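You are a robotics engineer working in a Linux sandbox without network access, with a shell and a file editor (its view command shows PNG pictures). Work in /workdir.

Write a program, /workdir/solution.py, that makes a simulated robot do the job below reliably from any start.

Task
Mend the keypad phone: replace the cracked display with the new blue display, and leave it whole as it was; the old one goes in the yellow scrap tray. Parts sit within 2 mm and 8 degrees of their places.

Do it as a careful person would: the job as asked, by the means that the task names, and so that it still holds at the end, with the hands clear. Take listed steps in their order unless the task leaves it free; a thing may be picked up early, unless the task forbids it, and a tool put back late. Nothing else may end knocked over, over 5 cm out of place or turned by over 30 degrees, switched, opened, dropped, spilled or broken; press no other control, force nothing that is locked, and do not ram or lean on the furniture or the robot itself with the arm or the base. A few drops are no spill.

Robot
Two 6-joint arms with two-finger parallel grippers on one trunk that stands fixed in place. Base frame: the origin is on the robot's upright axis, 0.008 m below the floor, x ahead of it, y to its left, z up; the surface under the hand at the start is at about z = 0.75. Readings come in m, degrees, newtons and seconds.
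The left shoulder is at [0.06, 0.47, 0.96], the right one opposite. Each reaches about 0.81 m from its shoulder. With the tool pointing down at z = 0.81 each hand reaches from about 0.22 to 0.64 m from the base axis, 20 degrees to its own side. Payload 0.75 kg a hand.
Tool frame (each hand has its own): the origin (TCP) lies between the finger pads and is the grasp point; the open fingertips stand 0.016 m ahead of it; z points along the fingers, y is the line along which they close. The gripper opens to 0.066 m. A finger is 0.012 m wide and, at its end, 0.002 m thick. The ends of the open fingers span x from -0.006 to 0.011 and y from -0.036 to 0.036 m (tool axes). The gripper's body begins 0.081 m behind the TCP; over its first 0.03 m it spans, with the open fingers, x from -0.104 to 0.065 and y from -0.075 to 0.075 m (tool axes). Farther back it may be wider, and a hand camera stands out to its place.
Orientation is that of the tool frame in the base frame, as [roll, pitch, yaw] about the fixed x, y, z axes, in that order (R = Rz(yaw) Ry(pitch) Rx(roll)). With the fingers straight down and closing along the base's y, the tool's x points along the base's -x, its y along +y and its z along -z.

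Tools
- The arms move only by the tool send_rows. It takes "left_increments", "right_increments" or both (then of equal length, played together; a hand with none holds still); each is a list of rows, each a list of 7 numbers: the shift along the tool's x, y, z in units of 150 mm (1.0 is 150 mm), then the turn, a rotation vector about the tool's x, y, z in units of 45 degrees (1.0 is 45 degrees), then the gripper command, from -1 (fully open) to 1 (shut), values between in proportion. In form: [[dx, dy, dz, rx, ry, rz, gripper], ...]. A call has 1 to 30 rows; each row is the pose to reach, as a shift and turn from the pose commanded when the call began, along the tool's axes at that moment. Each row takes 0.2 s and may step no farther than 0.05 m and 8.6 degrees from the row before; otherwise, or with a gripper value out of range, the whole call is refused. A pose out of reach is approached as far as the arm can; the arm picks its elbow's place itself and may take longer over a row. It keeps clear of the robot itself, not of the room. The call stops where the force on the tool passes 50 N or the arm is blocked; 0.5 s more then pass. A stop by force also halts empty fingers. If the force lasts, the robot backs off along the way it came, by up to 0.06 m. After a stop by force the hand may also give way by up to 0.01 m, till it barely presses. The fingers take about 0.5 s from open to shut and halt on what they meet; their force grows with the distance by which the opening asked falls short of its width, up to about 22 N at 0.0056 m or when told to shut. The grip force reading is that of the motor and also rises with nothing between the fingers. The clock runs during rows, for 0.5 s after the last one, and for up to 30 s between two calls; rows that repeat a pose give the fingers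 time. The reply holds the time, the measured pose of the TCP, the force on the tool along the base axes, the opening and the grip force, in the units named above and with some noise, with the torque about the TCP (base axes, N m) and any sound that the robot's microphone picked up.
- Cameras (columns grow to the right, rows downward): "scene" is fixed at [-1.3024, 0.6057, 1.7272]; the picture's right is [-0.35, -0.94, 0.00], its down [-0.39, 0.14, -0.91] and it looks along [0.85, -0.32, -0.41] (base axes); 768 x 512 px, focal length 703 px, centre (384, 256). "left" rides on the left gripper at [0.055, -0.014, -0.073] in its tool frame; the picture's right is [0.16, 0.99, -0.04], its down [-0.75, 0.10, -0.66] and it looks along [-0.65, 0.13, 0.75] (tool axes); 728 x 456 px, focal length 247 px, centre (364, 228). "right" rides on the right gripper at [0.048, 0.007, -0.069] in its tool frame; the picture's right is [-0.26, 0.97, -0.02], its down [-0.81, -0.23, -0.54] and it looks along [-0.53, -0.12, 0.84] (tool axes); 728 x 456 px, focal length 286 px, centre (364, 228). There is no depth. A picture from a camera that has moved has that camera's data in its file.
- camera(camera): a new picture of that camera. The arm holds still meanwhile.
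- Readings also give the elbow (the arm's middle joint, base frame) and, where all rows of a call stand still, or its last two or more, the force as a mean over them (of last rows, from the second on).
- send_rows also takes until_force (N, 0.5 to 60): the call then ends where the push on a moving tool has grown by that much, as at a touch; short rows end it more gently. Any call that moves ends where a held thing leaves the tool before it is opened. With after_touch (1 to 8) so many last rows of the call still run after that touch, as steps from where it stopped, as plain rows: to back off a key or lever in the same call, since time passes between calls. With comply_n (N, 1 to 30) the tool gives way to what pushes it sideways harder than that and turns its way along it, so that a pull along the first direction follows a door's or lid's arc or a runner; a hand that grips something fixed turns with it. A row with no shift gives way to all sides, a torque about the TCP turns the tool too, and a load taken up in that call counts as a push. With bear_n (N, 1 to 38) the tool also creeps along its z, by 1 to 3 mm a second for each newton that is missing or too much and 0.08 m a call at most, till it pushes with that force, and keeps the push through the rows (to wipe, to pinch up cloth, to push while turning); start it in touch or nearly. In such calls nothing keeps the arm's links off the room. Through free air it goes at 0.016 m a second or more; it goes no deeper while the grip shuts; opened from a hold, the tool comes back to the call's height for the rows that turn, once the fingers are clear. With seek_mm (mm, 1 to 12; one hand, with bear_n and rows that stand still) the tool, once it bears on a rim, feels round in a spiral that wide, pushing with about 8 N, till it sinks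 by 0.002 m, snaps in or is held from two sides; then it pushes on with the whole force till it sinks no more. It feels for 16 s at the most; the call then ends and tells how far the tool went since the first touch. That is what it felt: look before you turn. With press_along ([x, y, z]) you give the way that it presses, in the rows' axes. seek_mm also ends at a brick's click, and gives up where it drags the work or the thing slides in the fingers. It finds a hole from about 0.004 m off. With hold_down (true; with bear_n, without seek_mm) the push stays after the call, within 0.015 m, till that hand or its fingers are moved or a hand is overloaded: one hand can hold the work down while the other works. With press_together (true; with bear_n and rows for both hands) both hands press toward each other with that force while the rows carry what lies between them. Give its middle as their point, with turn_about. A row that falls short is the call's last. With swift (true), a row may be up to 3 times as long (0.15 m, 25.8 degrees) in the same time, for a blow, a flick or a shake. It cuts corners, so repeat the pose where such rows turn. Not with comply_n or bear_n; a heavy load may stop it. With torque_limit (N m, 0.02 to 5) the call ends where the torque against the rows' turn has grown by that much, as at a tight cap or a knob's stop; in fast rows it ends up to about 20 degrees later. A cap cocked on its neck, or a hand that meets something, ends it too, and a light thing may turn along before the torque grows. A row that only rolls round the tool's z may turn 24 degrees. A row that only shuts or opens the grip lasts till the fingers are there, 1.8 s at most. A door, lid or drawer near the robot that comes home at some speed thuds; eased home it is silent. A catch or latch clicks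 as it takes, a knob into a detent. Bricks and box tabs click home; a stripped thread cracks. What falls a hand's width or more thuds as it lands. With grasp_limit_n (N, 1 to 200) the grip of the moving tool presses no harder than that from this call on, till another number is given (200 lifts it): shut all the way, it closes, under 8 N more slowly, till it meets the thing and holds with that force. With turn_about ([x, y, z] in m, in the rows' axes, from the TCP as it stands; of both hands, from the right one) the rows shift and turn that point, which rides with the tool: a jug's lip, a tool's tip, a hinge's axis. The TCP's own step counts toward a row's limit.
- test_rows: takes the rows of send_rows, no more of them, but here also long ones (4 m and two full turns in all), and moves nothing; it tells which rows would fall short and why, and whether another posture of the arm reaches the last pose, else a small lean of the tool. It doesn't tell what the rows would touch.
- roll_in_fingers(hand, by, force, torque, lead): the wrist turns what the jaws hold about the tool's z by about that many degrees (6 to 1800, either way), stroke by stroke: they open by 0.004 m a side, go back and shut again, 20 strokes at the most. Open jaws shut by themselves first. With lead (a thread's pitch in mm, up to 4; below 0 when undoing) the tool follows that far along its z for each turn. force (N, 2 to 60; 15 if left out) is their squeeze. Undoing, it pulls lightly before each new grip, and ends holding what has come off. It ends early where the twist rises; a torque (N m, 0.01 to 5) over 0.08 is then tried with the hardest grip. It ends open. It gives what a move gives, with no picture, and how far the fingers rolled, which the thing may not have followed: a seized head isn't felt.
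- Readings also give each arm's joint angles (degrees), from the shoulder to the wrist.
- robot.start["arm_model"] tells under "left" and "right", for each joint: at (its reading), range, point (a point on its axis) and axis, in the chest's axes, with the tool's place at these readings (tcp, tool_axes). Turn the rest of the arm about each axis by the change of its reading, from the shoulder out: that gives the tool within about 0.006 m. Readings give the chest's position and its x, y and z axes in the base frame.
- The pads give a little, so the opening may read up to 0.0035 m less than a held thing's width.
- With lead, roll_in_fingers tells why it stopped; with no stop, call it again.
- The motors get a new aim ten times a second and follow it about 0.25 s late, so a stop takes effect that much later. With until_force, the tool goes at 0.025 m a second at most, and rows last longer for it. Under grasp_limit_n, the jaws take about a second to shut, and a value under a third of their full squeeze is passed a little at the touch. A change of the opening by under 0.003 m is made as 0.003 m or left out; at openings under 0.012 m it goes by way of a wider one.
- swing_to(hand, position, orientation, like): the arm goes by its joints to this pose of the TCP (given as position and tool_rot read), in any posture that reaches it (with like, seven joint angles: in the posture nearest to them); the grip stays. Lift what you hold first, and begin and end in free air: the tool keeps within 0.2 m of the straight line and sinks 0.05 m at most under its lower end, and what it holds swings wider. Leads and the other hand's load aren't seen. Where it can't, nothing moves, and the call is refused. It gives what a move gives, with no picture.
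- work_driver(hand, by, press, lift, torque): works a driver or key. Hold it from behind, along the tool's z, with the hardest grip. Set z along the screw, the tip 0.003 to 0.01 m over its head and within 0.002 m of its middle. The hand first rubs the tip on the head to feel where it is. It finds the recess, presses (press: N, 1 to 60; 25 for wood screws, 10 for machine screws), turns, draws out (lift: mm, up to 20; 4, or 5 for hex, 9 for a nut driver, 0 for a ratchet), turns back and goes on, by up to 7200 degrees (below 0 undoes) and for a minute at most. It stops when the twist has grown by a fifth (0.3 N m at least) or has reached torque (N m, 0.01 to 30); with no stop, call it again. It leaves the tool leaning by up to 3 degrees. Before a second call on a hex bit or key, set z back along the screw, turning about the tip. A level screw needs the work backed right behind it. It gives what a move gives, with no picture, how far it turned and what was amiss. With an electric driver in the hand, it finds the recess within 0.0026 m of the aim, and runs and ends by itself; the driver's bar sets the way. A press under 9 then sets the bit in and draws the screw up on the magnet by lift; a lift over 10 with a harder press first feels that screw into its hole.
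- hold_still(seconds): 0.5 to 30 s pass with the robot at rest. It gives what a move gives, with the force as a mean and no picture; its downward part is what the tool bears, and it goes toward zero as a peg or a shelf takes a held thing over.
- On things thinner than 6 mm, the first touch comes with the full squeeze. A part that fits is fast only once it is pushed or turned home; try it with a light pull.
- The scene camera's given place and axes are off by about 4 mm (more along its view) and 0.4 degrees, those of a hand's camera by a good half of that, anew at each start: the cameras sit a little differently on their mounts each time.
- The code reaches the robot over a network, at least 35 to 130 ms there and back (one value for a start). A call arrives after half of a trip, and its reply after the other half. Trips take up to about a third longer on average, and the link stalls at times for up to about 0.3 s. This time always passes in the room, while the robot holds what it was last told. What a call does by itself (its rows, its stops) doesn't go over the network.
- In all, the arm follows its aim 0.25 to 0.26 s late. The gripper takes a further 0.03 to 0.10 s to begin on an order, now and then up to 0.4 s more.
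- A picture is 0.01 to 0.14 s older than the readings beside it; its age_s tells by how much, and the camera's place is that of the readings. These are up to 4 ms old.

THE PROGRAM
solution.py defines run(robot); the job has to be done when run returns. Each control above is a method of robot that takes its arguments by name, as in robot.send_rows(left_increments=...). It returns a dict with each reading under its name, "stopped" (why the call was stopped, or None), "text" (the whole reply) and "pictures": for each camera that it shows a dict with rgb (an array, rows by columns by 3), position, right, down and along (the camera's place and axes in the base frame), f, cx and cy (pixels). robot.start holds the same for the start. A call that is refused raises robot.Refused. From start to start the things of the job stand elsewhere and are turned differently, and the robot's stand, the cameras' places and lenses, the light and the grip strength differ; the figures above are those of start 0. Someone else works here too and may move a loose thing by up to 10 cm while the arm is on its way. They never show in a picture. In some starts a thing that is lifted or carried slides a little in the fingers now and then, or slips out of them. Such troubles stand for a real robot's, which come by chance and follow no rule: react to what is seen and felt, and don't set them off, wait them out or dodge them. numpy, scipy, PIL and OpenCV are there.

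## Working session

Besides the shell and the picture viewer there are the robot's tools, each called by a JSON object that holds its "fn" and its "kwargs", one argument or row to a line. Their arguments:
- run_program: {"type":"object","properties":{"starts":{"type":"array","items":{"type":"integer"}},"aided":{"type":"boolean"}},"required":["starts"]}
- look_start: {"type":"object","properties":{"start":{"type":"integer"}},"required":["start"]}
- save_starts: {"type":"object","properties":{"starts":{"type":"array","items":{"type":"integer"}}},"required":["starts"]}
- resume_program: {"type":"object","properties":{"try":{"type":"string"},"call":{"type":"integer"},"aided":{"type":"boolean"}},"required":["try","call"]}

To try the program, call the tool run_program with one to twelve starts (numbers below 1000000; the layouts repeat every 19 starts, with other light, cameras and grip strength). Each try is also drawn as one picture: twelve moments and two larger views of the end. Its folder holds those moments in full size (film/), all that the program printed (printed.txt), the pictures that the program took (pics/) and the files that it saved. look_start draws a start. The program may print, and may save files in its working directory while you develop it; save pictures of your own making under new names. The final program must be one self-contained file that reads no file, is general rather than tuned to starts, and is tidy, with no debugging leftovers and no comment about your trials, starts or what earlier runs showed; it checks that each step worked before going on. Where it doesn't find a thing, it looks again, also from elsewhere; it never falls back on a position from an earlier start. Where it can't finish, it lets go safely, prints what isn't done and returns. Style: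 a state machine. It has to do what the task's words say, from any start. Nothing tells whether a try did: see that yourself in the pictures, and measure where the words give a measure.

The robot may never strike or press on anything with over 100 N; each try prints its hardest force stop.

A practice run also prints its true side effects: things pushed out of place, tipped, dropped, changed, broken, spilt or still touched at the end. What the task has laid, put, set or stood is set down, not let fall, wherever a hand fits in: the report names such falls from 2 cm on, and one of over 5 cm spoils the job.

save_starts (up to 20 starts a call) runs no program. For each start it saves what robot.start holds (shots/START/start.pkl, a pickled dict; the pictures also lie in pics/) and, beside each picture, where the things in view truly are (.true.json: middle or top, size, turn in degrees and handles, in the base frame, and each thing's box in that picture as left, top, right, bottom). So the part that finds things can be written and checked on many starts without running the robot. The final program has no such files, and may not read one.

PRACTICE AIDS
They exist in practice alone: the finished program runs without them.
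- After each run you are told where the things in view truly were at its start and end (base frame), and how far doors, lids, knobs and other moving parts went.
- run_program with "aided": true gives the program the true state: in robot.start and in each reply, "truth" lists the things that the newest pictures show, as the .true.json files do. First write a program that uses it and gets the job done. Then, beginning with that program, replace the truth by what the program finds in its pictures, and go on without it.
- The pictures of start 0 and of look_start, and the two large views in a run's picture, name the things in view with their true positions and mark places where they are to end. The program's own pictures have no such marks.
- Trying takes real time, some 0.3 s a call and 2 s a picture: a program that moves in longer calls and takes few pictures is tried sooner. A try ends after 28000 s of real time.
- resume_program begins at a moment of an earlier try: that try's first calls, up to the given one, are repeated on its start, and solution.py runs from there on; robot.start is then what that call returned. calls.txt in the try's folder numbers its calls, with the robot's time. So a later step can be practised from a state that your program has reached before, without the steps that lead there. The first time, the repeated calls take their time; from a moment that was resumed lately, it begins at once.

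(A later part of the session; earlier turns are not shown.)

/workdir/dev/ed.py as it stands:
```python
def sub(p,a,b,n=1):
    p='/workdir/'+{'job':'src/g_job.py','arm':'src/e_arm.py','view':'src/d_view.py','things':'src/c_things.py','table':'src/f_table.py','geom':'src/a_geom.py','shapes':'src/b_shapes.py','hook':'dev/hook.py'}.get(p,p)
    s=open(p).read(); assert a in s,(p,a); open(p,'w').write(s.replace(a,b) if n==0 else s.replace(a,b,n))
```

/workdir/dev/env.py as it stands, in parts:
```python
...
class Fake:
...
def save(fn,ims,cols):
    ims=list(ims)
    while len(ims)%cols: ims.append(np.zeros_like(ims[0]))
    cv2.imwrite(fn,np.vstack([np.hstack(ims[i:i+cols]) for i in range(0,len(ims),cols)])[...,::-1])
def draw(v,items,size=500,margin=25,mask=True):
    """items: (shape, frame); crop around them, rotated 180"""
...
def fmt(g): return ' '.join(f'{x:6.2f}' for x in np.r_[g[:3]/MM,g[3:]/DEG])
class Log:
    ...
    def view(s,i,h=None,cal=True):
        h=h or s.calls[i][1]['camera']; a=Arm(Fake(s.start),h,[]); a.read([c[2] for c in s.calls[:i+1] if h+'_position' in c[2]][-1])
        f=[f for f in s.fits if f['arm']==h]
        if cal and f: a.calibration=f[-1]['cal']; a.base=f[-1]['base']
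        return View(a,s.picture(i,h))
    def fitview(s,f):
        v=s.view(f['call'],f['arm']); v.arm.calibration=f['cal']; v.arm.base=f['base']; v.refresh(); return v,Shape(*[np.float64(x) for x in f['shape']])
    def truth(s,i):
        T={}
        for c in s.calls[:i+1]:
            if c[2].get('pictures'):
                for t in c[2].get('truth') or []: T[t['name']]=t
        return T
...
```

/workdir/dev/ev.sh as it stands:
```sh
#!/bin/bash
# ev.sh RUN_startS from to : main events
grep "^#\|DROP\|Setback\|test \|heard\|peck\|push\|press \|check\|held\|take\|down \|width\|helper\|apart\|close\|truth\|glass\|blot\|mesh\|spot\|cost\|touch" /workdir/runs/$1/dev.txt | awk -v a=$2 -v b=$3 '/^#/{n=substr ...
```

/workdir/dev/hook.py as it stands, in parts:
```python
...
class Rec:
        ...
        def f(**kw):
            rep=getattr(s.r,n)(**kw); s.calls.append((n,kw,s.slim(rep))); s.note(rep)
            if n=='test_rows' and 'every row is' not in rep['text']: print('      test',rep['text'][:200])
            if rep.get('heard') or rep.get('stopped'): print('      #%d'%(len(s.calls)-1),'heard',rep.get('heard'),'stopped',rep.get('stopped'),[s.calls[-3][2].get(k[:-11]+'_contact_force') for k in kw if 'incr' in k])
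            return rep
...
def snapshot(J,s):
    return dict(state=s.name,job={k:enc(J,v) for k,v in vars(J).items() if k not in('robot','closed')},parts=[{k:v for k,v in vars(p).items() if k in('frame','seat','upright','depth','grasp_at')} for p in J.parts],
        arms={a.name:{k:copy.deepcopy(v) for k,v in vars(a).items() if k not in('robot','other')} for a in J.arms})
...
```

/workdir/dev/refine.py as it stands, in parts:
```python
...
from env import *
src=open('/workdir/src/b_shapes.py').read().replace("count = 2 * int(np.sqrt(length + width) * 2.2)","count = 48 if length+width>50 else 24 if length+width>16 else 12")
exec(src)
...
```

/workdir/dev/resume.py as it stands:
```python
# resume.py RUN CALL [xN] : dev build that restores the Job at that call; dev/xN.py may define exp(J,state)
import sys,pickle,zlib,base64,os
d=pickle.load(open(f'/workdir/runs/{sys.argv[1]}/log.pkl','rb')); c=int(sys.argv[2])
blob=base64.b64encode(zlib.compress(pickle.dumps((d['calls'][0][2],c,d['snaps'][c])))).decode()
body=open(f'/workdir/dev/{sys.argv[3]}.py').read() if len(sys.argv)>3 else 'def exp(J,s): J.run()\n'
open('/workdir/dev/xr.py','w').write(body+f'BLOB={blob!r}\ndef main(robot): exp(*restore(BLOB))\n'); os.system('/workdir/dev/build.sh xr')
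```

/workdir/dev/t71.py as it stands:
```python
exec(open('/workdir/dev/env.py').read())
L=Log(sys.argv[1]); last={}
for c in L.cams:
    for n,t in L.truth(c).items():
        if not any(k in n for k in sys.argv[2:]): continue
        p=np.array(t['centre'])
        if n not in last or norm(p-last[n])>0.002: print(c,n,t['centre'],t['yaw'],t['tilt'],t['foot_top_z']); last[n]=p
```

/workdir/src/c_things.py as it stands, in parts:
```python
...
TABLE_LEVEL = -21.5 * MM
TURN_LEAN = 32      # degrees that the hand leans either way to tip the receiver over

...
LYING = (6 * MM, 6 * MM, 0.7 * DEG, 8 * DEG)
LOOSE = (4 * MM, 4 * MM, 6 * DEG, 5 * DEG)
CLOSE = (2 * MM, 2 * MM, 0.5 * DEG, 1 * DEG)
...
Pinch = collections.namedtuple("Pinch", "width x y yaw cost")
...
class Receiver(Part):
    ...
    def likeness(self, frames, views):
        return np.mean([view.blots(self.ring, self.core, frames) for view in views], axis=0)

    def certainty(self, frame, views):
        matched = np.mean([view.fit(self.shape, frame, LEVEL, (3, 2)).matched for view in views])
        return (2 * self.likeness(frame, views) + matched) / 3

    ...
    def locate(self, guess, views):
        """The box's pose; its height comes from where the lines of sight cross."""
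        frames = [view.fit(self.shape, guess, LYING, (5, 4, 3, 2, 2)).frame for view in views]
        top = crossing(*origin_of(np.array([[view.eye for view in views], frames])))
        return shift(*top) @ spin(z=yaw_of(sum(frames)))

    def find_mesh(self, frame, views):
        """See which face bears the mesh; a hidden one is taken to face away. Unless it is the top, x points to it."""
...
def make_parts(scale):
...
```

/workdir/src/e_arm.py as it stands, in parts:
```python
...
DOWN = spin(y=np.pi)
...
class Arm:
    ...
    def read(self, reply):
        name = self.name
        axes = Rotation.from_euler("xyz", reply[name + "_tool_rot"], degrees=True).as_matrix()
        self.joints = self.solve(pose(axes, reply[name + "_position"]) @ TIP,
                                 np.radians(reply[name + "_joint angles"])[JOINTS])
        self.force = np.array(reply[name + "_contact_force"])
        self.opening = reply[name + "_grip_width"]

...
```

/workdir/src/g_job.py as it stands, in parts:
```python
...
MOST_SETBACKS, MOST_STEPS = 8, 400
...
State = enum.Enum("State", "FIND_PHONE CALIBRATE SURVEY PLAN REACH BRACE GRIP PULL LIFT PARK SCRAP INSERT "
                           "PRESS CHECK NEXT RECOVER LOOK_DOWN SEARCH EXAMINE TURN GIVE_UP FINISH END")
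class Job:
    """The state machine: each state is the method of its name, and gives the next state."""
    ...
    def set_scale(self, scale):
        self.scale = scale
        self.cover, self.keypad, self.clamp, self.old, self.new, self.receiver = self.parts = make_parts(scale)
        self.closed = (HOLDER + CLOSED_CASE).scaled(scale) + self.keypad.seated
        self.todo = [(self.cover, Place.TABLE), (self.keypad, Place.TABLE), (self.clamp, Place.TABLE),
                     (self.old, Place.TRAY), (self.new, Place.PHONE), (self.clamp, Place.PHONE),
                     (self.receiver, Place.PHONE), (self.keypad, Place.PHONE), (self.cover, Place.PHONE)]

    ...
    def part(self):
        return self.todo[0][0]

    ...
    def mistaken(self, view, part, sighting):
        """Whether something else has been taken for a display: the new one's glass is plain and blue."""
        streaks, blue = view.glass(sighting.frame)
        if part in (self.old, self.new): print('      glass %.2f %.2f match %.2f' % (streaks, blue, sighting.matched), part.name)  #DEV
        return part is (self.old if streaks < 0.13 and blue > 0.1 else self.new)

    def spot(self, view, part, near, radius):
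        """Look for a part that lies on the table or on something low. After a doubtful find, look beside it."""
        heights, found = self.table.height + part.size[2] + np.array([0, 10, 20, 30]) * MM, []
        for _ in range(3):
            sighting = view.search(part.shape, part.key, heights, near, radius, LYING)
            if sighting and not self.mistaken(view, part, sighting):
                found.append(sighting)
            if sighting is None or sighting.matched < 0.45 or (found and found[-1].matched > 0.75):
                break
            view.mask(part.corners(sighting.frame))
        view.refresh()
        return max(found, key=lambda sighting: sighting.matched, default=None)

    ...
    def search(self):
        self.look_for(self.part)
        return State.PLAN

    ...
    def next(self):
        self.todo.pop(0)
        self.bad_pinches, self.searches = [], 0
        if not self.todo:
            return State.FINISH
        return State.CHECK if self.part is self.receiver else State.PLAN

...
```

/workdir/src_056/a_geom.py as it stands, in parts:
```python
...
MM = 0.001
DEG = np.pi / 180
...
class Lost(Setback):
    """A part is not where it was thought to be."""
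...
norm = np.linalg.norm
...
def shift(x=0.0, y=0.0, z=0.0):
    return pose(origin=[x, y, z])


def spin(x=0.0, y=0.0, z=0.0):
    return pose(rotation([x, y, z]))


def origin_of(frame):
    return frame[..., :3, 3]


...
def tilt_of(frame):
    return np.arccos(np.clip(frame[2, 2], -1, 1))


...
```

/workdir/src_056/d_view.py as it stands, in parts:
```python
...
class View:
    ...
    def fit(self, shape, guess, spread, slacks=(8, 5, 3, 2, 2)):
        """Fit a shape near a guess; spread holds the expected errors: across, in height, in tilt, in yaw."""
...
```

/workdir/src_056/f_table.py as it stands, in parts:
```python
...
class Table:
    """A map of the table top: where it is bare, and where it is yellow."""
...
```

```bash
cd /workdir && while pgrep -f t70.py >/dev/null; do sleep 5; done; cat tmp/navy.txt; cd dev && python - <<'E'
from ed import sub
sub('job','''        """Look for a part that lies on the table or on something low. After a doubtful find, look beside it."""
        heights, found = self.table.height + part.size[2] + np.array([0, 10, 20, 30]) * MM, []
        for _ in range(3):
            sighting = view.search(part.shape, part.key, heights, near, radius, LYING)
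            if sighting and not self.mistaken(view, part, sighting):
                found.append(sighting)
            if sighting is None or sighting.matched < 0.45 or (found and found[-1].matched > 0.75):
                break
''','''        """Look for a part that lies or leans on something low. After a doubtful find, look beside it."""
        heights, found = self.table.height + part.size[2] + np.array([0, 10, 20, 30]) * MM, []
        for _ in range(4):
            sighting = view.search(part.shape, part.key, heights, near, radius, LYING)
            if sighting is None or sighting.matched < 0.33:
                break
            if sighting.matched < 0.72:
                leaning = (view.fit(part.shape, sighting.frame @ lean, LOOSE) for lean in LEANINGS)
                sighting = next((fit for fit in leaning if fit.matched > 0.82), sighting)
            if sighting and not self.mistaken(view, part, sighting):
                found.append(sighting)
                if sighting.matched > 0.75:
                    break
''')
sub('shapes','''TURN_LEAN = 32''','''LEANINGS = [spin(x * DEG, y * DEG) for x, y in ((18, 0), (-18, 0), (0, 18), (0, -18))]
TURN_LEAN = 32''') if 'TURN_LEAN = 32' in open('/workdir/src/b_shapes.py').read() else sub('things','''TURN_LEAN = 32''','''LEANINGS = [spin(x * DEG, y * DEG) for x, y in ((18, 0), (-18, 0), (0, 18), (0, -18))]
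TURN_LEAN = 32''')
E
cd ..; cat > dev/t79.py <<'E'
# all logged LOOK_DOWN views: what does spot() give now?
import os; os.environ['OMP_NUM_THREADS']=os.environ['OPENBLAS_NUM_THREADS']='1'
exec(open('/workdir/dev/env.py').read())
import multiprocessing as mp, builtins
cv2.setNumThreads(1)
def print(*a,**k): pass
def one(r):
    L=Log(r); S=L.d['snaps']; out=[]
    for i in L.cams:
        ks=[c for c in S if c<i]
        if not ks or S[max(ks)]['state']!='LOOK_DOWN': continue
        j=S[max(ks)]['job']; k=j['todo'][0][0][1]
        if k==5 or len(out)>11: continue
        J=Job(Fake(L.start)); J.set_scale(j['scale']); J.table=Table(j['table'][1]); part=J.parts[k]
        name=['red front','white keypad','clamp','cracked','new'][k]; t=[t for n,t in L.truth(i).items() if name in n][0]
        off=origin_of(j['phone'])[:2]-L.truth(i)['keypad phone body']['centre'][:2]
        v=L.view(i); s=J.spot(v,part,origin_of(S[max(ks)]['parts'][k]['frame']),0.13); s=s and v.fit(part.shape,s.frame,LOOSE)
        ok=bool(s and s.matched>0.75 and s.in_view>0.6)
        out.append(name[:3]+('-' if not ok else '+' if norm(origin_of(s.frame)[:2]-off-t['centre'][:2])<0.012 else 'WRONG%d'%i)+(str(t['tilt']) if t['tilt']>5 else ''))
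    return r[:3]+':'+r[9:]+' '+' '.join(out)
runs=[f.split('/')[-2] for f in sorted(glob.glob('/workdir/runs/0[56][0-9]_start*/dev.txt')) if 'LOOK_DOWN' in open(f).read() and '054' not in f]
with mp.Pool(2) as p: builtins.print(' | '.join(p.map(one,runs,1)))
E
timeout 500 python -W ignore dev/t79.py
```

```text
79 starts; best right 79 right finds 189 wrong finds 12
063_start187 [(0.75, True), (0.52, True)]
053:155 cra+ | 053:158 red+ red+15 | 053:160 cla-6 cla-6 cla+6 | 053:161 red- red+ | 053:164 new+ | 053:165 cla+ | 053:166 red+ | 055:169 new+ | 055:170 new+ | 055:171 cla+12 | 057:179 whi+ cla+11 | 057:180 cra+ new+ whi+ red+9 | 057:181 red+ whi+12 cla+ cra+ new+ | 057:182 whi+ cra+ new+ whi+ | 057:183 red+ whi+ | 057:184 whi+ new+ cla+ | 057:185 cla+20 cla+20 cla-20 cla+20 cla+20 cla-20 cla+20 cla+20 cla-20 cla+20 cla-20 cla+20 | 057:186 whi+ cra+ new+ claWRONG964 cla- cla- cla- | 057:187 whi-180 whi-180 whi-180 whi-180 whi-180 whi-180 whi-180 whi-180 whi-180 whi-180 whi-180 whi-180 | 057:188 red+ | 063:187 new- new- new+ | 063:22 new+ | 063:227 cra- cra+ | 063:281 new+ | 063:298 cra+ new+
```

```bash
cd /workdir; dev/ev.sh 057_start186 945 1010 | grep -v "cost\|glass" | cut -c1-110; python -W ignore dev/t71.py 057_start186 clamp | tail -4; cat > dev/t80.py <<'E'
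exec(open('/workdir/dev/env.py').read())
L=Log(sys.argv[1]); S=L.d['snaps']; ims=[]
for i in map(int,sys.argv[2:]):
    s0=S[max(c for c in S if c<i)]; j=s0['job']; k=j['todo'][0][0][1]; J=Job(Fake(L.start)); J.set_scale(j['scale']); J.table=Table(j['table'][1]); part=J.parts[k]
    v=L.view(i); s=J.spot(v,part,origin_of(s0['parts'][k]['frame']),0.13); s2=s and v.fit(part.shape,s.frame,LOOSE)
    if s: print(i,s.matched,s.in_view,s2.matched,s2.in_view,tilt_of(s2.frame)/DEG,origin_of(s2.frame))
    ims.append(draw(v,[(part.shape,s2.frame)] if s else [],350,45))
save('/workdir/tmp/m0.png',ims,len(ims))
E
python -W ignore dev/t80.py 057_start186 964
```

```text
#949 INSERT display clamp
  DROP #953 display clamp at [-142.69   38.32   32.57]
      truth steel display clamp [0.286, -0.074, 0.755] -93.0 0 [0.752, 0.757]
Setback: dropped
#957 RECOVER display clamp
#959 LOOK_DOWN display clamp
    #964 down [-13.7 -129.3 -42.5 | -0.4 1.2 0.4] view 0.75 match 0.75
#964 PLAN display clamp
#964 REACH display clamp
    #969 take [6.2 -8.1 -15.6 | -0.2 -22.4 0.2] view 1.00 match 0.24
Setback: the display clamp is not where it was
#969 LOOK_DOWN display clamp
    #974 down [98.4 81.7 5.4 | 0.9 -3.0 -96.1] view 0.71 match 0.66
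    #977 down [121.6 81.6 -13.0 | -6.6 7.5 172.5] view 1.00 match 0.74
    #980 down [1.9 -10.0 3.1 | 1.7 -3.3 2.2] view 1.00 match 0.64
#980 SEARCH display clamp
#1002 PLAN display clamp
#1002 REACH display clamp
    #1007 take [0.3 -0.9 4.6 | 0.3 -0.0 0.2] view 1.00 match 0.85
    #1012 take [0.1 0.1 -0.1 | 0.1 -0.2 -0.0] view 1.00 match 0.89
802 steel display clamp [0.289, -0.071, 0.755] -91.0 0 [0.752, 0.757]
953 steel display clamp [0.286, -0.074, 0.755] -93.0 0 [0.752, 0.757]
1053 steel display clamp [0.487, -0.133, 0.786] -95.0 0 [0.783, 0.789]
1136 steel display clamp [0.488, -0.133, 0.776] -95.0 0 [0.773, 0.779]
964 0.7681159420289855 0.75 0.7536231884057971 0.75 1.251424015380596 [ 0.298 -0.206  0.786]
```

View /workdir/tmp/m0.png

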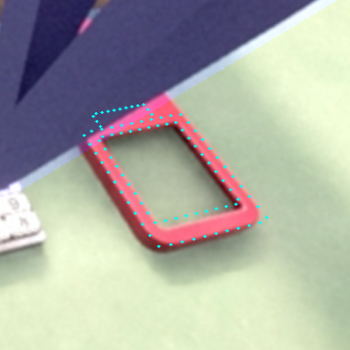

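```bash
cd /workdir && for s in 179 186; do echo == $s; awk '/CHECK receiver/{on=1} on' runs/057_start$s/dev.txt | grep -v "creep\|settle\|examine \[\|LOOK_DOWN\|RECOVER\|PLAN" | cut -c1-100 | awk '/blot/{printf "%s%s,%s]",$2,$3,$4; next} /close/{printf "%s@%s ",$2,$5; next} {print}' | head -24; done; cat > dev/t81.py <<'E'
# certainty of the receiver near its seat in the views of the first EXAMINE
exec(open('/workdir/dev/env.py').read())
ims=[]
for r in sys.argv[1:]:
    L=Log(r); S=L.d['snaps']; c=min(k for k in S if S[k]['state']=='LOOK_DOWN' and S[k]['job']['todo'][0][0][1]==5); j=S[c]['job']; part=make_parts(j['scale'])[5]
    V=[L.view(i) for i in L.cams if i>=c][:4]; seat=j['phone']@part.seat; f=part.locate(seat,V[1:]); print(r,origin_of(seat),fmt(gap(seat,f)),'certainty %.2f'%part.certainty(f,V[1:]),'likeness %.2f'%part.likeness(f,V[1:]))
    ims+=[draw(v,[(part.shape,f)],220,16,mask=False) for v in V]
save('/workdir/tmp/m0.png',ims,4)
E
python -W ignore dev/t81.py 057_start179 057_start186 057_start181 063_start281
```

```text
== 179
#1023 CHECK receiver
    #1024 check [0.8 -0.3 0.0 | -0.0 0.0 2.8] view 1.00 match 0.44
      truth keypad phone body [0.41, -0.07, 0.732] -93.0 0 [0.727, 0.737]
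      truth gold mesh receiver [0.466, -0.066, 0.743] 88.0 90 [0.74, 0.747]
Setback: the receiver is not in its seat
#1024 EXAMINE receiver
0.53[368.1,-152.8]-0.14@5.5 0.44[450.1,-52.8]0.09@22.1 0.42[338.1,-60.8]0.28@2.4 0.32[368.1,71.2]-0.15@9.5 0.32[392.1,-156.8]-0.12@3.6 Setback: the receiver is not to be seen
#1063 EXAMINE receiver
0.42[344.1,-178.9]0.00@1.1 0.40[440.1,51.1]-0.08@8.5 0.36[476.1,-62.9]0.34@14.9 0.35[368.1,-148.9]-0.15@10.0 0.33[316.1,-168.9]-0.27@12.0 Setback: the receiver is not to be seen
#1102 EXAMINE receiver
0.55[370.1,-172.8]0.44@1.0 0.41[456.1,-54.8]0.33@25.3 0.41[348.1,-178.8]0.24@0.0 0.41[368.1,-152.8]-0.17@14.6 0.37[338.1,-56.8]0.15@14.7 Setback: the receiver is not to be seen
#1141 EXAMINE receiver
0.52[370.1,-172.8]0.38@0.5 0.51[450.1,-52.8]0.10@23.5 0.46[368.1,-152.8]-0.14@14.5 0.42[440.1,53.2]0.07@6.3 0.40[342.1,-150.8]-0.00@14.5 Setback: the receiver is not to be seen
#1180 EXAMINE receiver
0.47[342.1,-156.9]0.32@5.3 0.44[440.1,53.1]0.10@4.7 0.36[368.1,-150.9]0.35@3.2 0.35[346.1,-176.9]0.23@4.0 0.33[474.1,-60.9]0.31@8.7 Setback: the receiver is not to be seen
#1219 EXAMINE receiver
0.53[364.1,-178.8]0.41@2.7 0.48[450.1,-52.8]0.11@23.5 0.48[366.1,-150.8]0.46@4.4 0.46[436.1,53.2]0.04@1.3 0.44[344.1,-148.8]0.40@3.3 Setback: the receiver is not to be seen
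#1258 EXAMINE receiver
0.58[450.1,-52.8]0.14@22.6 0.55[366.1,-178.8]0.46@3.5 0.47[366.1,-150.8]0.36@5.0 0.47[344.1,-148.8]0.41@3.0 0.45[440.1,53.2]0.04@7.3 Setback: the receiver is not to be seen
#1297 EXAMINE receiver
0.45[316.1,-176.9]0.45@4.7 0.45[340.1,-156.9]0.33@6.2 0.44[348.1,-142.9]-0.17@5.6 0.40[322.1,-162.9]-0.07@18.9 0.34[338.1,-134.9]0.16@0.0 Setback: the receiver is not to be seen
#1336 GIVE_UP receiver
Not done: receiver in the phone; keypad in the phone; front cover in the phone
#1336 FINISH receiver
== 186
#1446 CHECK receiver
    #1449 check [1.6 0.8 0.0 | 0.0 0.0 -0.9] view 1.00 match 0.44
      truth keypad phone body [0.461, -0.13, 0.767] -95.0 0 [0.762, 0.772]
      truth gold mesh receiver [0.516, -0.135, 0.777] -96.0 90 [0.773, 0.78]
Setback: the receiver is not in its seat
#1449 EXAMINE receiver
0.46[324.4,-208.4]-0.19@7.2 0.41[472.4,-200.4]0.01@-0.3 0.38[356.4,-208.4]-0.07@11.4 0.36[394.4,-126.4]0.34@11.3 0.33[450.4,-198.4]-0.09@0.7 Setback: the receiver is not to be seen
#1488 EXAMINE receiver
0.60[514.9,-131.5]0.38@22.9 0.45[536.9,-133.5]0.54@21.2 0.43[432.9,-207.5]0.08@2.5 0.40[384.9,-243.5]0.36@4.2 0.39[390.9,-221.5]-0.09@8.3     mesh [-0.03 -0.02] [ 0.06 -0.02] [536.3 -135.2 779.8 | 0.0 0.0 -4.2]
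      truth gold mesh receiver [0.516, -0.135, 0.777] -96.0 90 [0.773, 0.78]
    right cost 13.4 yaw 0 lean 8 State.PARK
#1527 REACH receiver
    #1532 take [-0.7 -0.6 -0.0 | -0.0 0.0 0.0] view 1.00 match 0.40
    #1537 take [-0.6 0.1 -0.0 | 0.0 0.0 -0.3] view 1.00 match 0.40
#1547 GRIP receiver
    width 0.0 for 17.2 [-1.1 -2.0 -2.5 | -0.2 0.5 -0.1]
Setback: the fingers didn't get hold of the receiver
#1553 EXAMINE receiver
0.62[515.0,-131.5]0.43@20.6 0.44[539.0,-133.5]0.38@4.1 0.44[537.0,-203.5]0.01@1.1 0.42[431.0,-207.5]0.44@-1.5 0.37[457.0,-203.5]0.06@0.8 Setback: the receiver is not to be seen
#1594 EXAMINE receiver
0.60[515.0,-131.5]0.39@22.9 0.44[539.0,-203.5]0.12@1.4 0.44[431.0,-207.5]-0.00@13.2 0.42[541.0,-135.5]0.40@4.8 0.38[459.0,-203.5]0.16@5.0 Setback: the receiver is not to be seen
#1633 EXAMINE receiver
0.55[514.9,-131.5]0.44@22.7 0.50[432.9,-205.5]0.14@-3.9 0.49[538.9,-133.5]0.44@14.8 0.46[538.9,-203.5]0.30@3.8 0.42[382.9,-249.5]0.13@9.7 Setback: the receiver is not to be seen
#1672 EXAMINE receiver
057_start179 [ 0.45  -0.061  0.742]   0.74   0.49   1.13   0.00   0.00   0.45 certainty 0.04 likeness -0.09
057_start186 [ 0.515 -0.132  0.779]  -0.00   0.56  -0.79   0.00   0.00  -0.15 certainty 0.29 likeness 0.27
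057_start181 [0.457 0.046 0.757]   5.83   0.26  -1.49   0.00   0.00   1.32 certainty 0.13 likeness -0.02
063_start281 [ 0.514 -0.131  0.779]   0.76  -0.70   0.57   0.00   0.00  -1.10 certainty 0.08 likeness -0.12
```

View /workdir/tmp/m0.png

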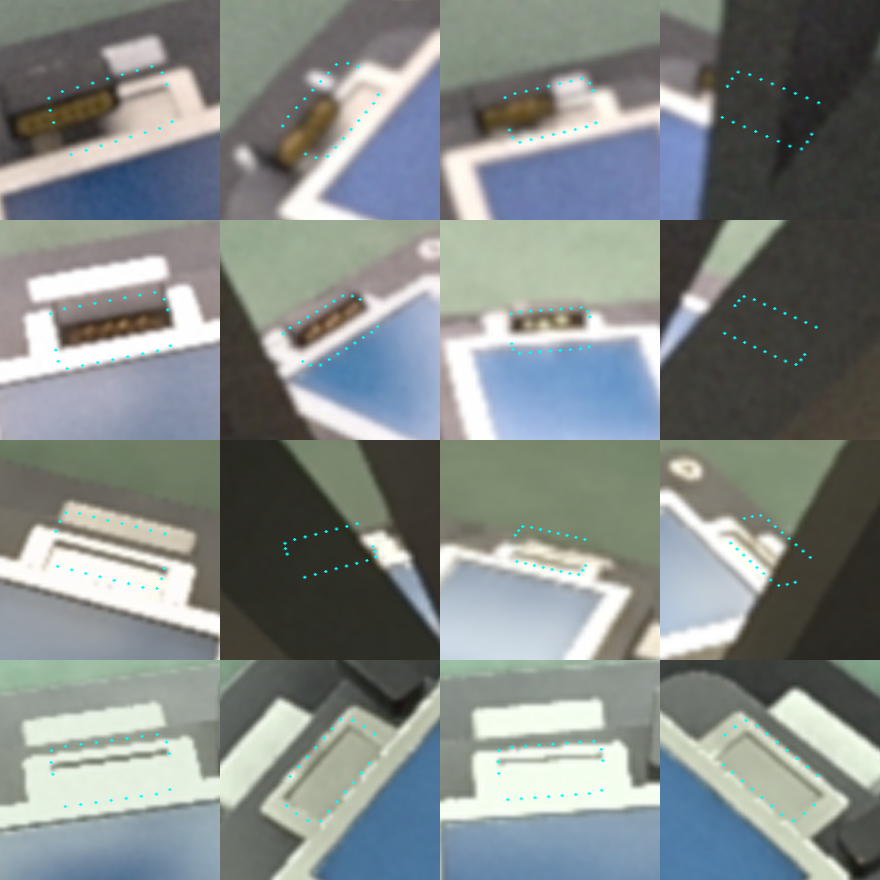

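```bash
cd /workdir/dev && python - <<'E'
from ed import sub
sub('things','''        between = shift(self.grasp_at + pinch.x, pinch.y, 4.9 * MM * abs(np.sin(lean)) - self.depth)
        return between @ spin(z=pinch.yaw + backward * np.pi) @ spin(y=-lean) @ DOWN
''','''        between = shift(pinch.x, pinch.y, 4.9 * MM * abs(np.sin(lean)) - self.depth) @ spin(z=pinch.yaw)
        return between @ shift(self.grasp_at) @ spin(z=backward * np.pi) @ spin(y=-lean) @ DOWN
''')
sub('things','''    upright = True
''','''    upright, to_turn = True, False
''')
sub('things','''for y in range(-6, 7, 3)]) * scale * MM
''','''for y in range(-6, 7, 3)]) * scale * MM
        self.pinches[1:] = [Pinch(self.size[0], 0, 0, side * np.pi / 2, 4) for side in (1, -1)]
        self.tried = []
''')
sub('things','''        return (2 * self.likeness(frame, views) + matched) / 3
''','''        misses = sum(norm(origin_of(frame - tried)[:2]) < 6 * MM for tried in self.tried)
        return (2 * self.likeness(frame, views) + matched) / 3 - 0.08 * misses
''')
sub('things','''    def certainty(self, frame, views):
''','''    def certainty(self, frame, views):
        """Up to 1: how sure it is that the box lies here. Less where the fingers have already missed it."""
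''')
sub('things','''    def find_mesh(self, frame, views):''','''    def find_mesh(self, frame, views, on_table):''')
sub('things','''        self.depth, self.grasp_at = self.size[2] * np.array([0.5, 0.5] if self.upright else [0.85, -0.35])
''','''        self.to_turn = on_table and not self.upright
        self.depth, self.grasp_at = self.size[2] * np.array([0.85, -0.35] if self.to_turn else [0.5, 0.5])
''')
sub('job','''            if not part.upright and lean == (''','''            if part.to_turn and not pinch.yaw and lean == (''')
sub('job','''            found.append((part.certainty(frame, close), frame, close))
''','''            found.append((0.7 * part.certainty(frame, close) + 0.3 * part.likeness(guess, views), frame, close))
''')
sub('job','''            if found[-1][0] > 0.8:''','''            if found[-1][0] > 0.75:''')
sub('job','''        if certainty < 0.55 - 0.01 * self.setbacks:
            raise Lost(f"the {part.name} is not to be seen")
        if frame[2, 3] < point[2] + 3.5 * MM:
            frame[2, 3] = point[2]
        part.find_mesh(frame, close)
''','''        if certainty < 0.55 - 0.025 * self.setbacks:
            raise Lost(f"the {part.name} is not to be seen")
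        on_table = frame[2, 3] < point[2] + 3.5 * MM
        if on_table:
            frame[2, 3] = point[2]
        part.find_mesh(frame, close, on_table)
''')
sub('job','''        if self.part is self.receiver:
            return State.EXAMINE
        return State.PLAN if''','''        if self.part is self.receiver:
            if self.pinch in self.bad_pinches:
                self.receiver.tried.append(self.receiver.frame)
            return State.EXAMINE
        return State.PLAN if''')
sub('job','''MOST_SETBACKS, MOST_STEPS = 8, 400''','''MOST_SETBACKS, MOST_STEPS = 12, 400''')
sub('job','''part, reach = self.part, 0.12 + 0.01 * self.setbacks''','''part, reach = self.part, 0.12 + 0.007 * self.setbacks''')
sub('job','''1 + self.setbacks / 6''','''1 + min(self.setbacks / 6, 1.2)''')
E
cd ..; sed -i "s/'upright','depth','grasp_at')/'upright','depth','grasp_at','to_turn','tried')/" dev/hook.py
cat > dev/t82.py <<'E'
# clamp's match at each CHECK of the keypad
exec(open('/workdir/dev/env.py').read())
R=[]
for f in sorted(glob.glob('/workdir/runs/0[4-6][0-9]_start*/log.pkl')):
    L=Log(f.split('/')[-2]); S=L.d.get('snaps',{})
    for F in L.fits:
        if F['tag']=='keypad' and F.get('use')=='check':
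            j=S[max(c for c in S if c<F['call'])]['job']; v,_=L.fitview(F); s=v.fit(make_parts(j['scale'])[2].seated,j['phone'],CLOSE,(6,4,3,2,2)); R.append((round(float(s.matched),2),round(float(s.in_view),2),f.split('/')[-2]))
R.sort(); print(len(R),R[:8],min(r[1] for r in R))
E
python -W ignore dev/t82.py; python dev/resume.py 057_start186 1449
```

```text
55 [(0.27, 1.0, '057_start181'), (0.27, 1.0, '057_start181'), (0.75, 1.0, '063_start187'), (0.8, 1.0, '055_start173'), (0.86, 1.0, '047_start1002'), (0.86, 1.0, '054_start165'), (0.87, 1.0, '057_start180'), (0.89, 1.0, '053_start160')] 1.0
1764 solution.py
```

{"fn": "resume_program", "kwargs": {
  "try": "057_start186",
  "call": 1449,
  "aided": true
}}

```text
start 186: the program ran to its end; ended at 1838 s after 951 calls; force stops 0; side effects: none; picture: runs/068_start186/film.png
truly, at the start (base frame, m): new blue display middle [0.492, 0.034, 0.768], turned -89.0 degrees; white keypad middle [0.428, -0.127, 0.775], turned -95.0 degrees; keypad phone body middle [0.461, -0.13, 0.767], turned -95.0 degrees; steel display clamp middle [0.488, -0.133, 0.775], turned -95.0 degrees; red front cover middle [0.461, -0.13, 0.776], turned -95.0 degrees; cracked display middle [0.485, -0.132, 0.773], turned -95.0 degrees; scrap top [0.489, -0.248, 0.756], turned 179.0 degrees; yellow scrap tray middle [0.489, -0.248, 0.763], turned 179.0 degrees; spare part board middle [0.496, 0.032, 0.759], turned -69.0 degrees; brass thumb nut middle [0.443, 0.284, 0.768], turned -93.0 degrees; leaflet middle [0.801, -0.116, 0.892], turned -114.0 degrees; yellow screen adapter middle [0.526, 0.28, 0.77], turned -93.0 degrees
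truly, at the end (base frame, m): new blue display middle [0.485, -0.132, 0.773], turned -95.0 degrees; white keypad middle [0.428, -0.127, 0.775], turned -95.0 degrees; keypad phone body middle [0.461, -0.13, 0.767], turned -95.0 degrees; steel display clamp middle [0.488, -0.132, 0.775], turned -95.0 degrees; red front cover middle [0.461, -0.13, 0.776], turned -95.0 degrees; cracked display middle [0.49, -0.246, 0.759], turned -165.0 degrees; scrap top [0.489, -0.248, 0.756], turned 179.0 degrees; brass thumb nut middle [0.447, 0.364, 0.768], turned -93.0 degrees; brass thumb nut middle [0.443, 0.284, 0.768], turned -93.0 degrees; red power adapter middle [0.53, 0.36, 0.77], turned -93.0 degrees; yellow scrap tray middle [0.489, -0.248, 0.763], turned 179.0 degrees; yellow screen adapter middle [0.526, 0.28, 0.77], turned -93.0 degrees; fixture parts board middle [0.528, 0.321, 0.759], turned -93.0 degrees; board test fixture middle [0.516, 0.52, 0.781], turned -105.0 degrees; green radio board middle [0.617, 0.356, 0.768], turned -93.0 degrees; blue processor board middle [0.613, 0.276, 0.768], turned -93.0 degrees
Setback: the receiver is not to be seen
Setback: the receiver is not to be seen
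Setback: the receiver is not to be seen
Setback: the fingers don't get down beside the receiver
Setback: the fingers don't get down beside the receiver
Setback: the keypad sits askew
calls 2401 pictures 121 real s 804
```

```bash
cd /workdir; grep -v "creep\|settle\|examine \[\|LOOK_DOWN\|RECOVER\|PLAN" runs/068_start186/dev.txt | sed '/NEXT receiver/q' | cut -c1-100 | awk '/blot/{printf "%s%s,%s]",$2,$3,$4; next} /close/{printf "%s@%s ",$2,$5; next} {print}' | tail -n +6
```

```text
0.60[329.4,-217.4]0.41@5.6 0.49[379.4,-215.4]0.10@14.0 0.46[359.4,-217.4]0.06@2.6 0.45[467.4,-201.4]0.22@1.6 0.38[391.4,-121.4]0.37@11.8 Setback: the receiver is not to be seen
#1566 EXAMINE receiver
0.60[330.4,-222.4]0.45@9.1 0.48[384.4,-220.4]0.53@4.4 0.48[472.4,-200.4]0.18@0.0 0.46[356.4,-218.4]0.15@15.0 0.41[452.4,-200.4]0.11@-0.9     mesh [-0.1 -0. ] [ 0.21 -0.04] [387.2 -222.8 763.1 | 0.0 0.0 0.4]
      truth gold mesh receiver [0.516, -0.135, 0.777] -96.0 90 [0.773, 0.78]
    right cost 12.0 yaw 0 lean 0 State.PARK
#1605 REACH receiver
    #1610 take [2.3 0.5 0.0 | 0.0 -0.0 0.0] view 1.00 match 0.65
    #1615 take [0.1 -0.0 0.0 | 0.0 0.0 -0.2] view 1.00 match 0.50
Setback: the fingers don't get down beside the receiver
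#1647 EXAMINE receiver
0.69[513.9,-132.5]0.53@21.8 0.48[543.9,-136.5]0.43@10.6 0.47[433.9,-204.5]0.25@6.2 0.45[381.9,-248.5]0.36@4.1 0.42[491.9,-202.5]0.17@0.4     mesh [-0.19 -0.25] [0.02 0.29] [514.6 -132.0 780.4 | 0.0 0.0 174.7]
      truth gold mesh receiver [0.516, -0.135, 0.777] -96.0 90 [0.773, 0.78]
    right cost 27.8 yaw 180 lean 4 State.PARK
#1688 REACH receiver
    #1693 take [-0.6 -0.3 -0.1 | 0.0 0.0 0.7] view 1.00 match 0.55
    #1700 take [-0.6 -0.1 -0.0 | 0.0 -0.0 -0.1] view 1.00 match 0.60
    #1700 body [-0.2 0.0 0.0 | -0.0 0.0 -0.0] view 0.00 match 1.00
    was [1.2 -0.1 1.3 | -0.0 -0.0 179.5]
Setback: the fingers don't get down beside the receiver
#1714 EXAMINE receiver
0.69[513.9,-131.7]0.42@23.1 0.47[433.9,-205.7]0.25@-8.4 0.46[541.9,-133.7]0.42@3.7 0.46[381.9,-249.7]0.31@8.1 0.45[541.9,-203.7]0.21@6.5     mesh [-0.22 -0.24] [0.22 0.05] [514.3 -131.2 781.7 | 0.0 0.0 174.7]
      truth gold mesh receiver [0.516, -0.135, 0.777] -96.0 90 [0.773, 0.78]
    right cost 41.8 yaw 180 lean 4 State.PARK
#1755 REACH receiver
    #1760 take [-0.6 0.6 -0.0 | 0.0 -0.0 0.6] view 1.00 match 0.50
    #1769 take [-0.5 -0.7 0.0 | 0.0 -0.0 -0.1] view 1.00 match 0.50
    #1773 body [-0.2 0.0 0.0 | -0.0 0.0 -0.0] view 0.00 match 1.00
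    was [0.7 0.4 2.7 | -0.0 -0.0 179.4]
#1783 GRIP receiver
    width 16.0 for 17.2 [0.9 -0.3 0.2 | 0.1 0.0 -0.2]
#1785 LIFT receiver
#1799 PARK receiver
    spot [ 336.   -100.    758.65] yaw -90 cost -0.1 margin 16
    #1804 held [0.5 -0.0 -0.4 | -0.0 0.0 0.2] view 0.55 match 0.55
    touch [1.1 0.0 1.8 | -0.1 -0.1 -0.1] [-1.  -2.5  7.3]
#1822 EXAMINE receiver
0.77[337.1,-102.0]0.81@0.1     mesh [-0.16  0.1 ] [0.02 0.21] [337.5 -101.2 758.7 | -0.0 -0.0 -90.8]
      truth gold mesh receiver [0.339, -0.105, 0.756] 0.0 90 [0.752, 0.759]
    right cost -8.7 yaw 0 lean 32 State.TURN
#1839 REACH receiver
    #1844 take [1.1 -0.4 -0.0 | -0.0 0.0 0.8] view 1.00 match 0.60
    #1851 take [-0.6 0.1 -0.1 | -0.0 0.0 -4.5] view 1.00 match 0.45
#1875 GRIP receiver
    width 16.0 for 17.2 [-0.1 -0.0 0.0 | 0.0 0.0 0.1]
#1877 LIFT receiver
#1881 TURN receiver
#1881 PARK receiver
    spot [344.   -80.   758.65] yaw -15 cost -1.4 margin 16
    #1886 held [-2.6 -0.1 -2.6 | -0.0 0.0 -5.0] view 0.70 match 0.43
    touch [0.6 -0.9 0.6 | -0.5 -0.3 0.4] [-2.3 -3.5 10.9]
#1904 EXAMINE receiver
0.58[342.6,-80.8]0.70@1.1 0.58[328.6,-216.8]0.13@6.8 0.58[328.6,-238.8]0.37@9.5 0.52[462.6,-200.8]0.16@-0.5 0.52[358.6,-242.8]0.41@2.2     mesh [0.78 1.  ] [-0.03  0.08] [343.4 -81.0 758.7 | 0.0 0.0 -13.1]
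      truth gold mesh receiver [0.345, -0.084, 0.755] 77.0 0 [0.752, 0.758]
    right cost 1.1 yaw 0 lean 4 State.INSERT
#1945 REACH receiver
    #1950 take [0.3 -0.2 -0.0 | -0.0 0.0 0.2] view 1.00 match 1.00
    #1959 take [-0.5 0.0 -0.0 | -0.0 0.0 0.1] view 1.00 match 1.00
#1973 GRIP receiver
    width 16.0 for 17.2 [0.0 -0.3 0.5 | -0.0 0.1 -0.0]
#1975 LIFT receiver
#1993 INSERT receiver
    #2004 held [6.2 0.0 0.2 | 0.0 -0.6 2.6] view 0.55 match 0.73
    peck [0.2 0.6 5.4 | 0.0 -0.3 0.1] [0.5 0.8 7.4] []
    peck [0.9 0.4 5.3 | 0.1 -0.5 -0.0] [ 1.4  0.3 11. ] []
    peck [0.9 0.8 5.4 | 0.1 -0.4 -0.0] [0.4 0.7 5.5] []
    #2047 held [-5.7 -1.3 -0.3 | -0.0 -0.6 -2.2] view 0.60 match 0.75
    peck [1.0 1.0 2.2 | 0.3 -0.5 -0.0] [-2.4 -1.   9.2] []
    peck [1.4 1.2 2.0 | 0.3 -0.4 0.1] [1.9 1.1 8.3] []
    peck [1.3 0.9 2.0 | 0.4 -0.4 0.0] [0.6 0.8 9.5] []
    #2110 held [0.1 1.1 0.1 | 0.0 0.0 -1.0] view 0.60 match 1.00
    peck [1.2 1.0 3.4 | 0.1 -0.3 0.1] [0.6 0.  0.7] []
    peck [0.2 -0.7 0.7 | -0.1 0.1 0.1] [-3.1 -2.9  5.1] []
#2138 CHECK receiver
    #2141 check [0.7 -0.5 0.1 | -0.0 -0.0 0.6] view 1.00 match 1.00
      truth gold mesh receiver [0.517, -0.135, 0.776] 86.0 0 [0.773, 0.779]
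      truth keypad phone body [0.461, -0.13, 0.767] -95.0 0 [0.762, 0.772]
#2141 NEXT receiver
```

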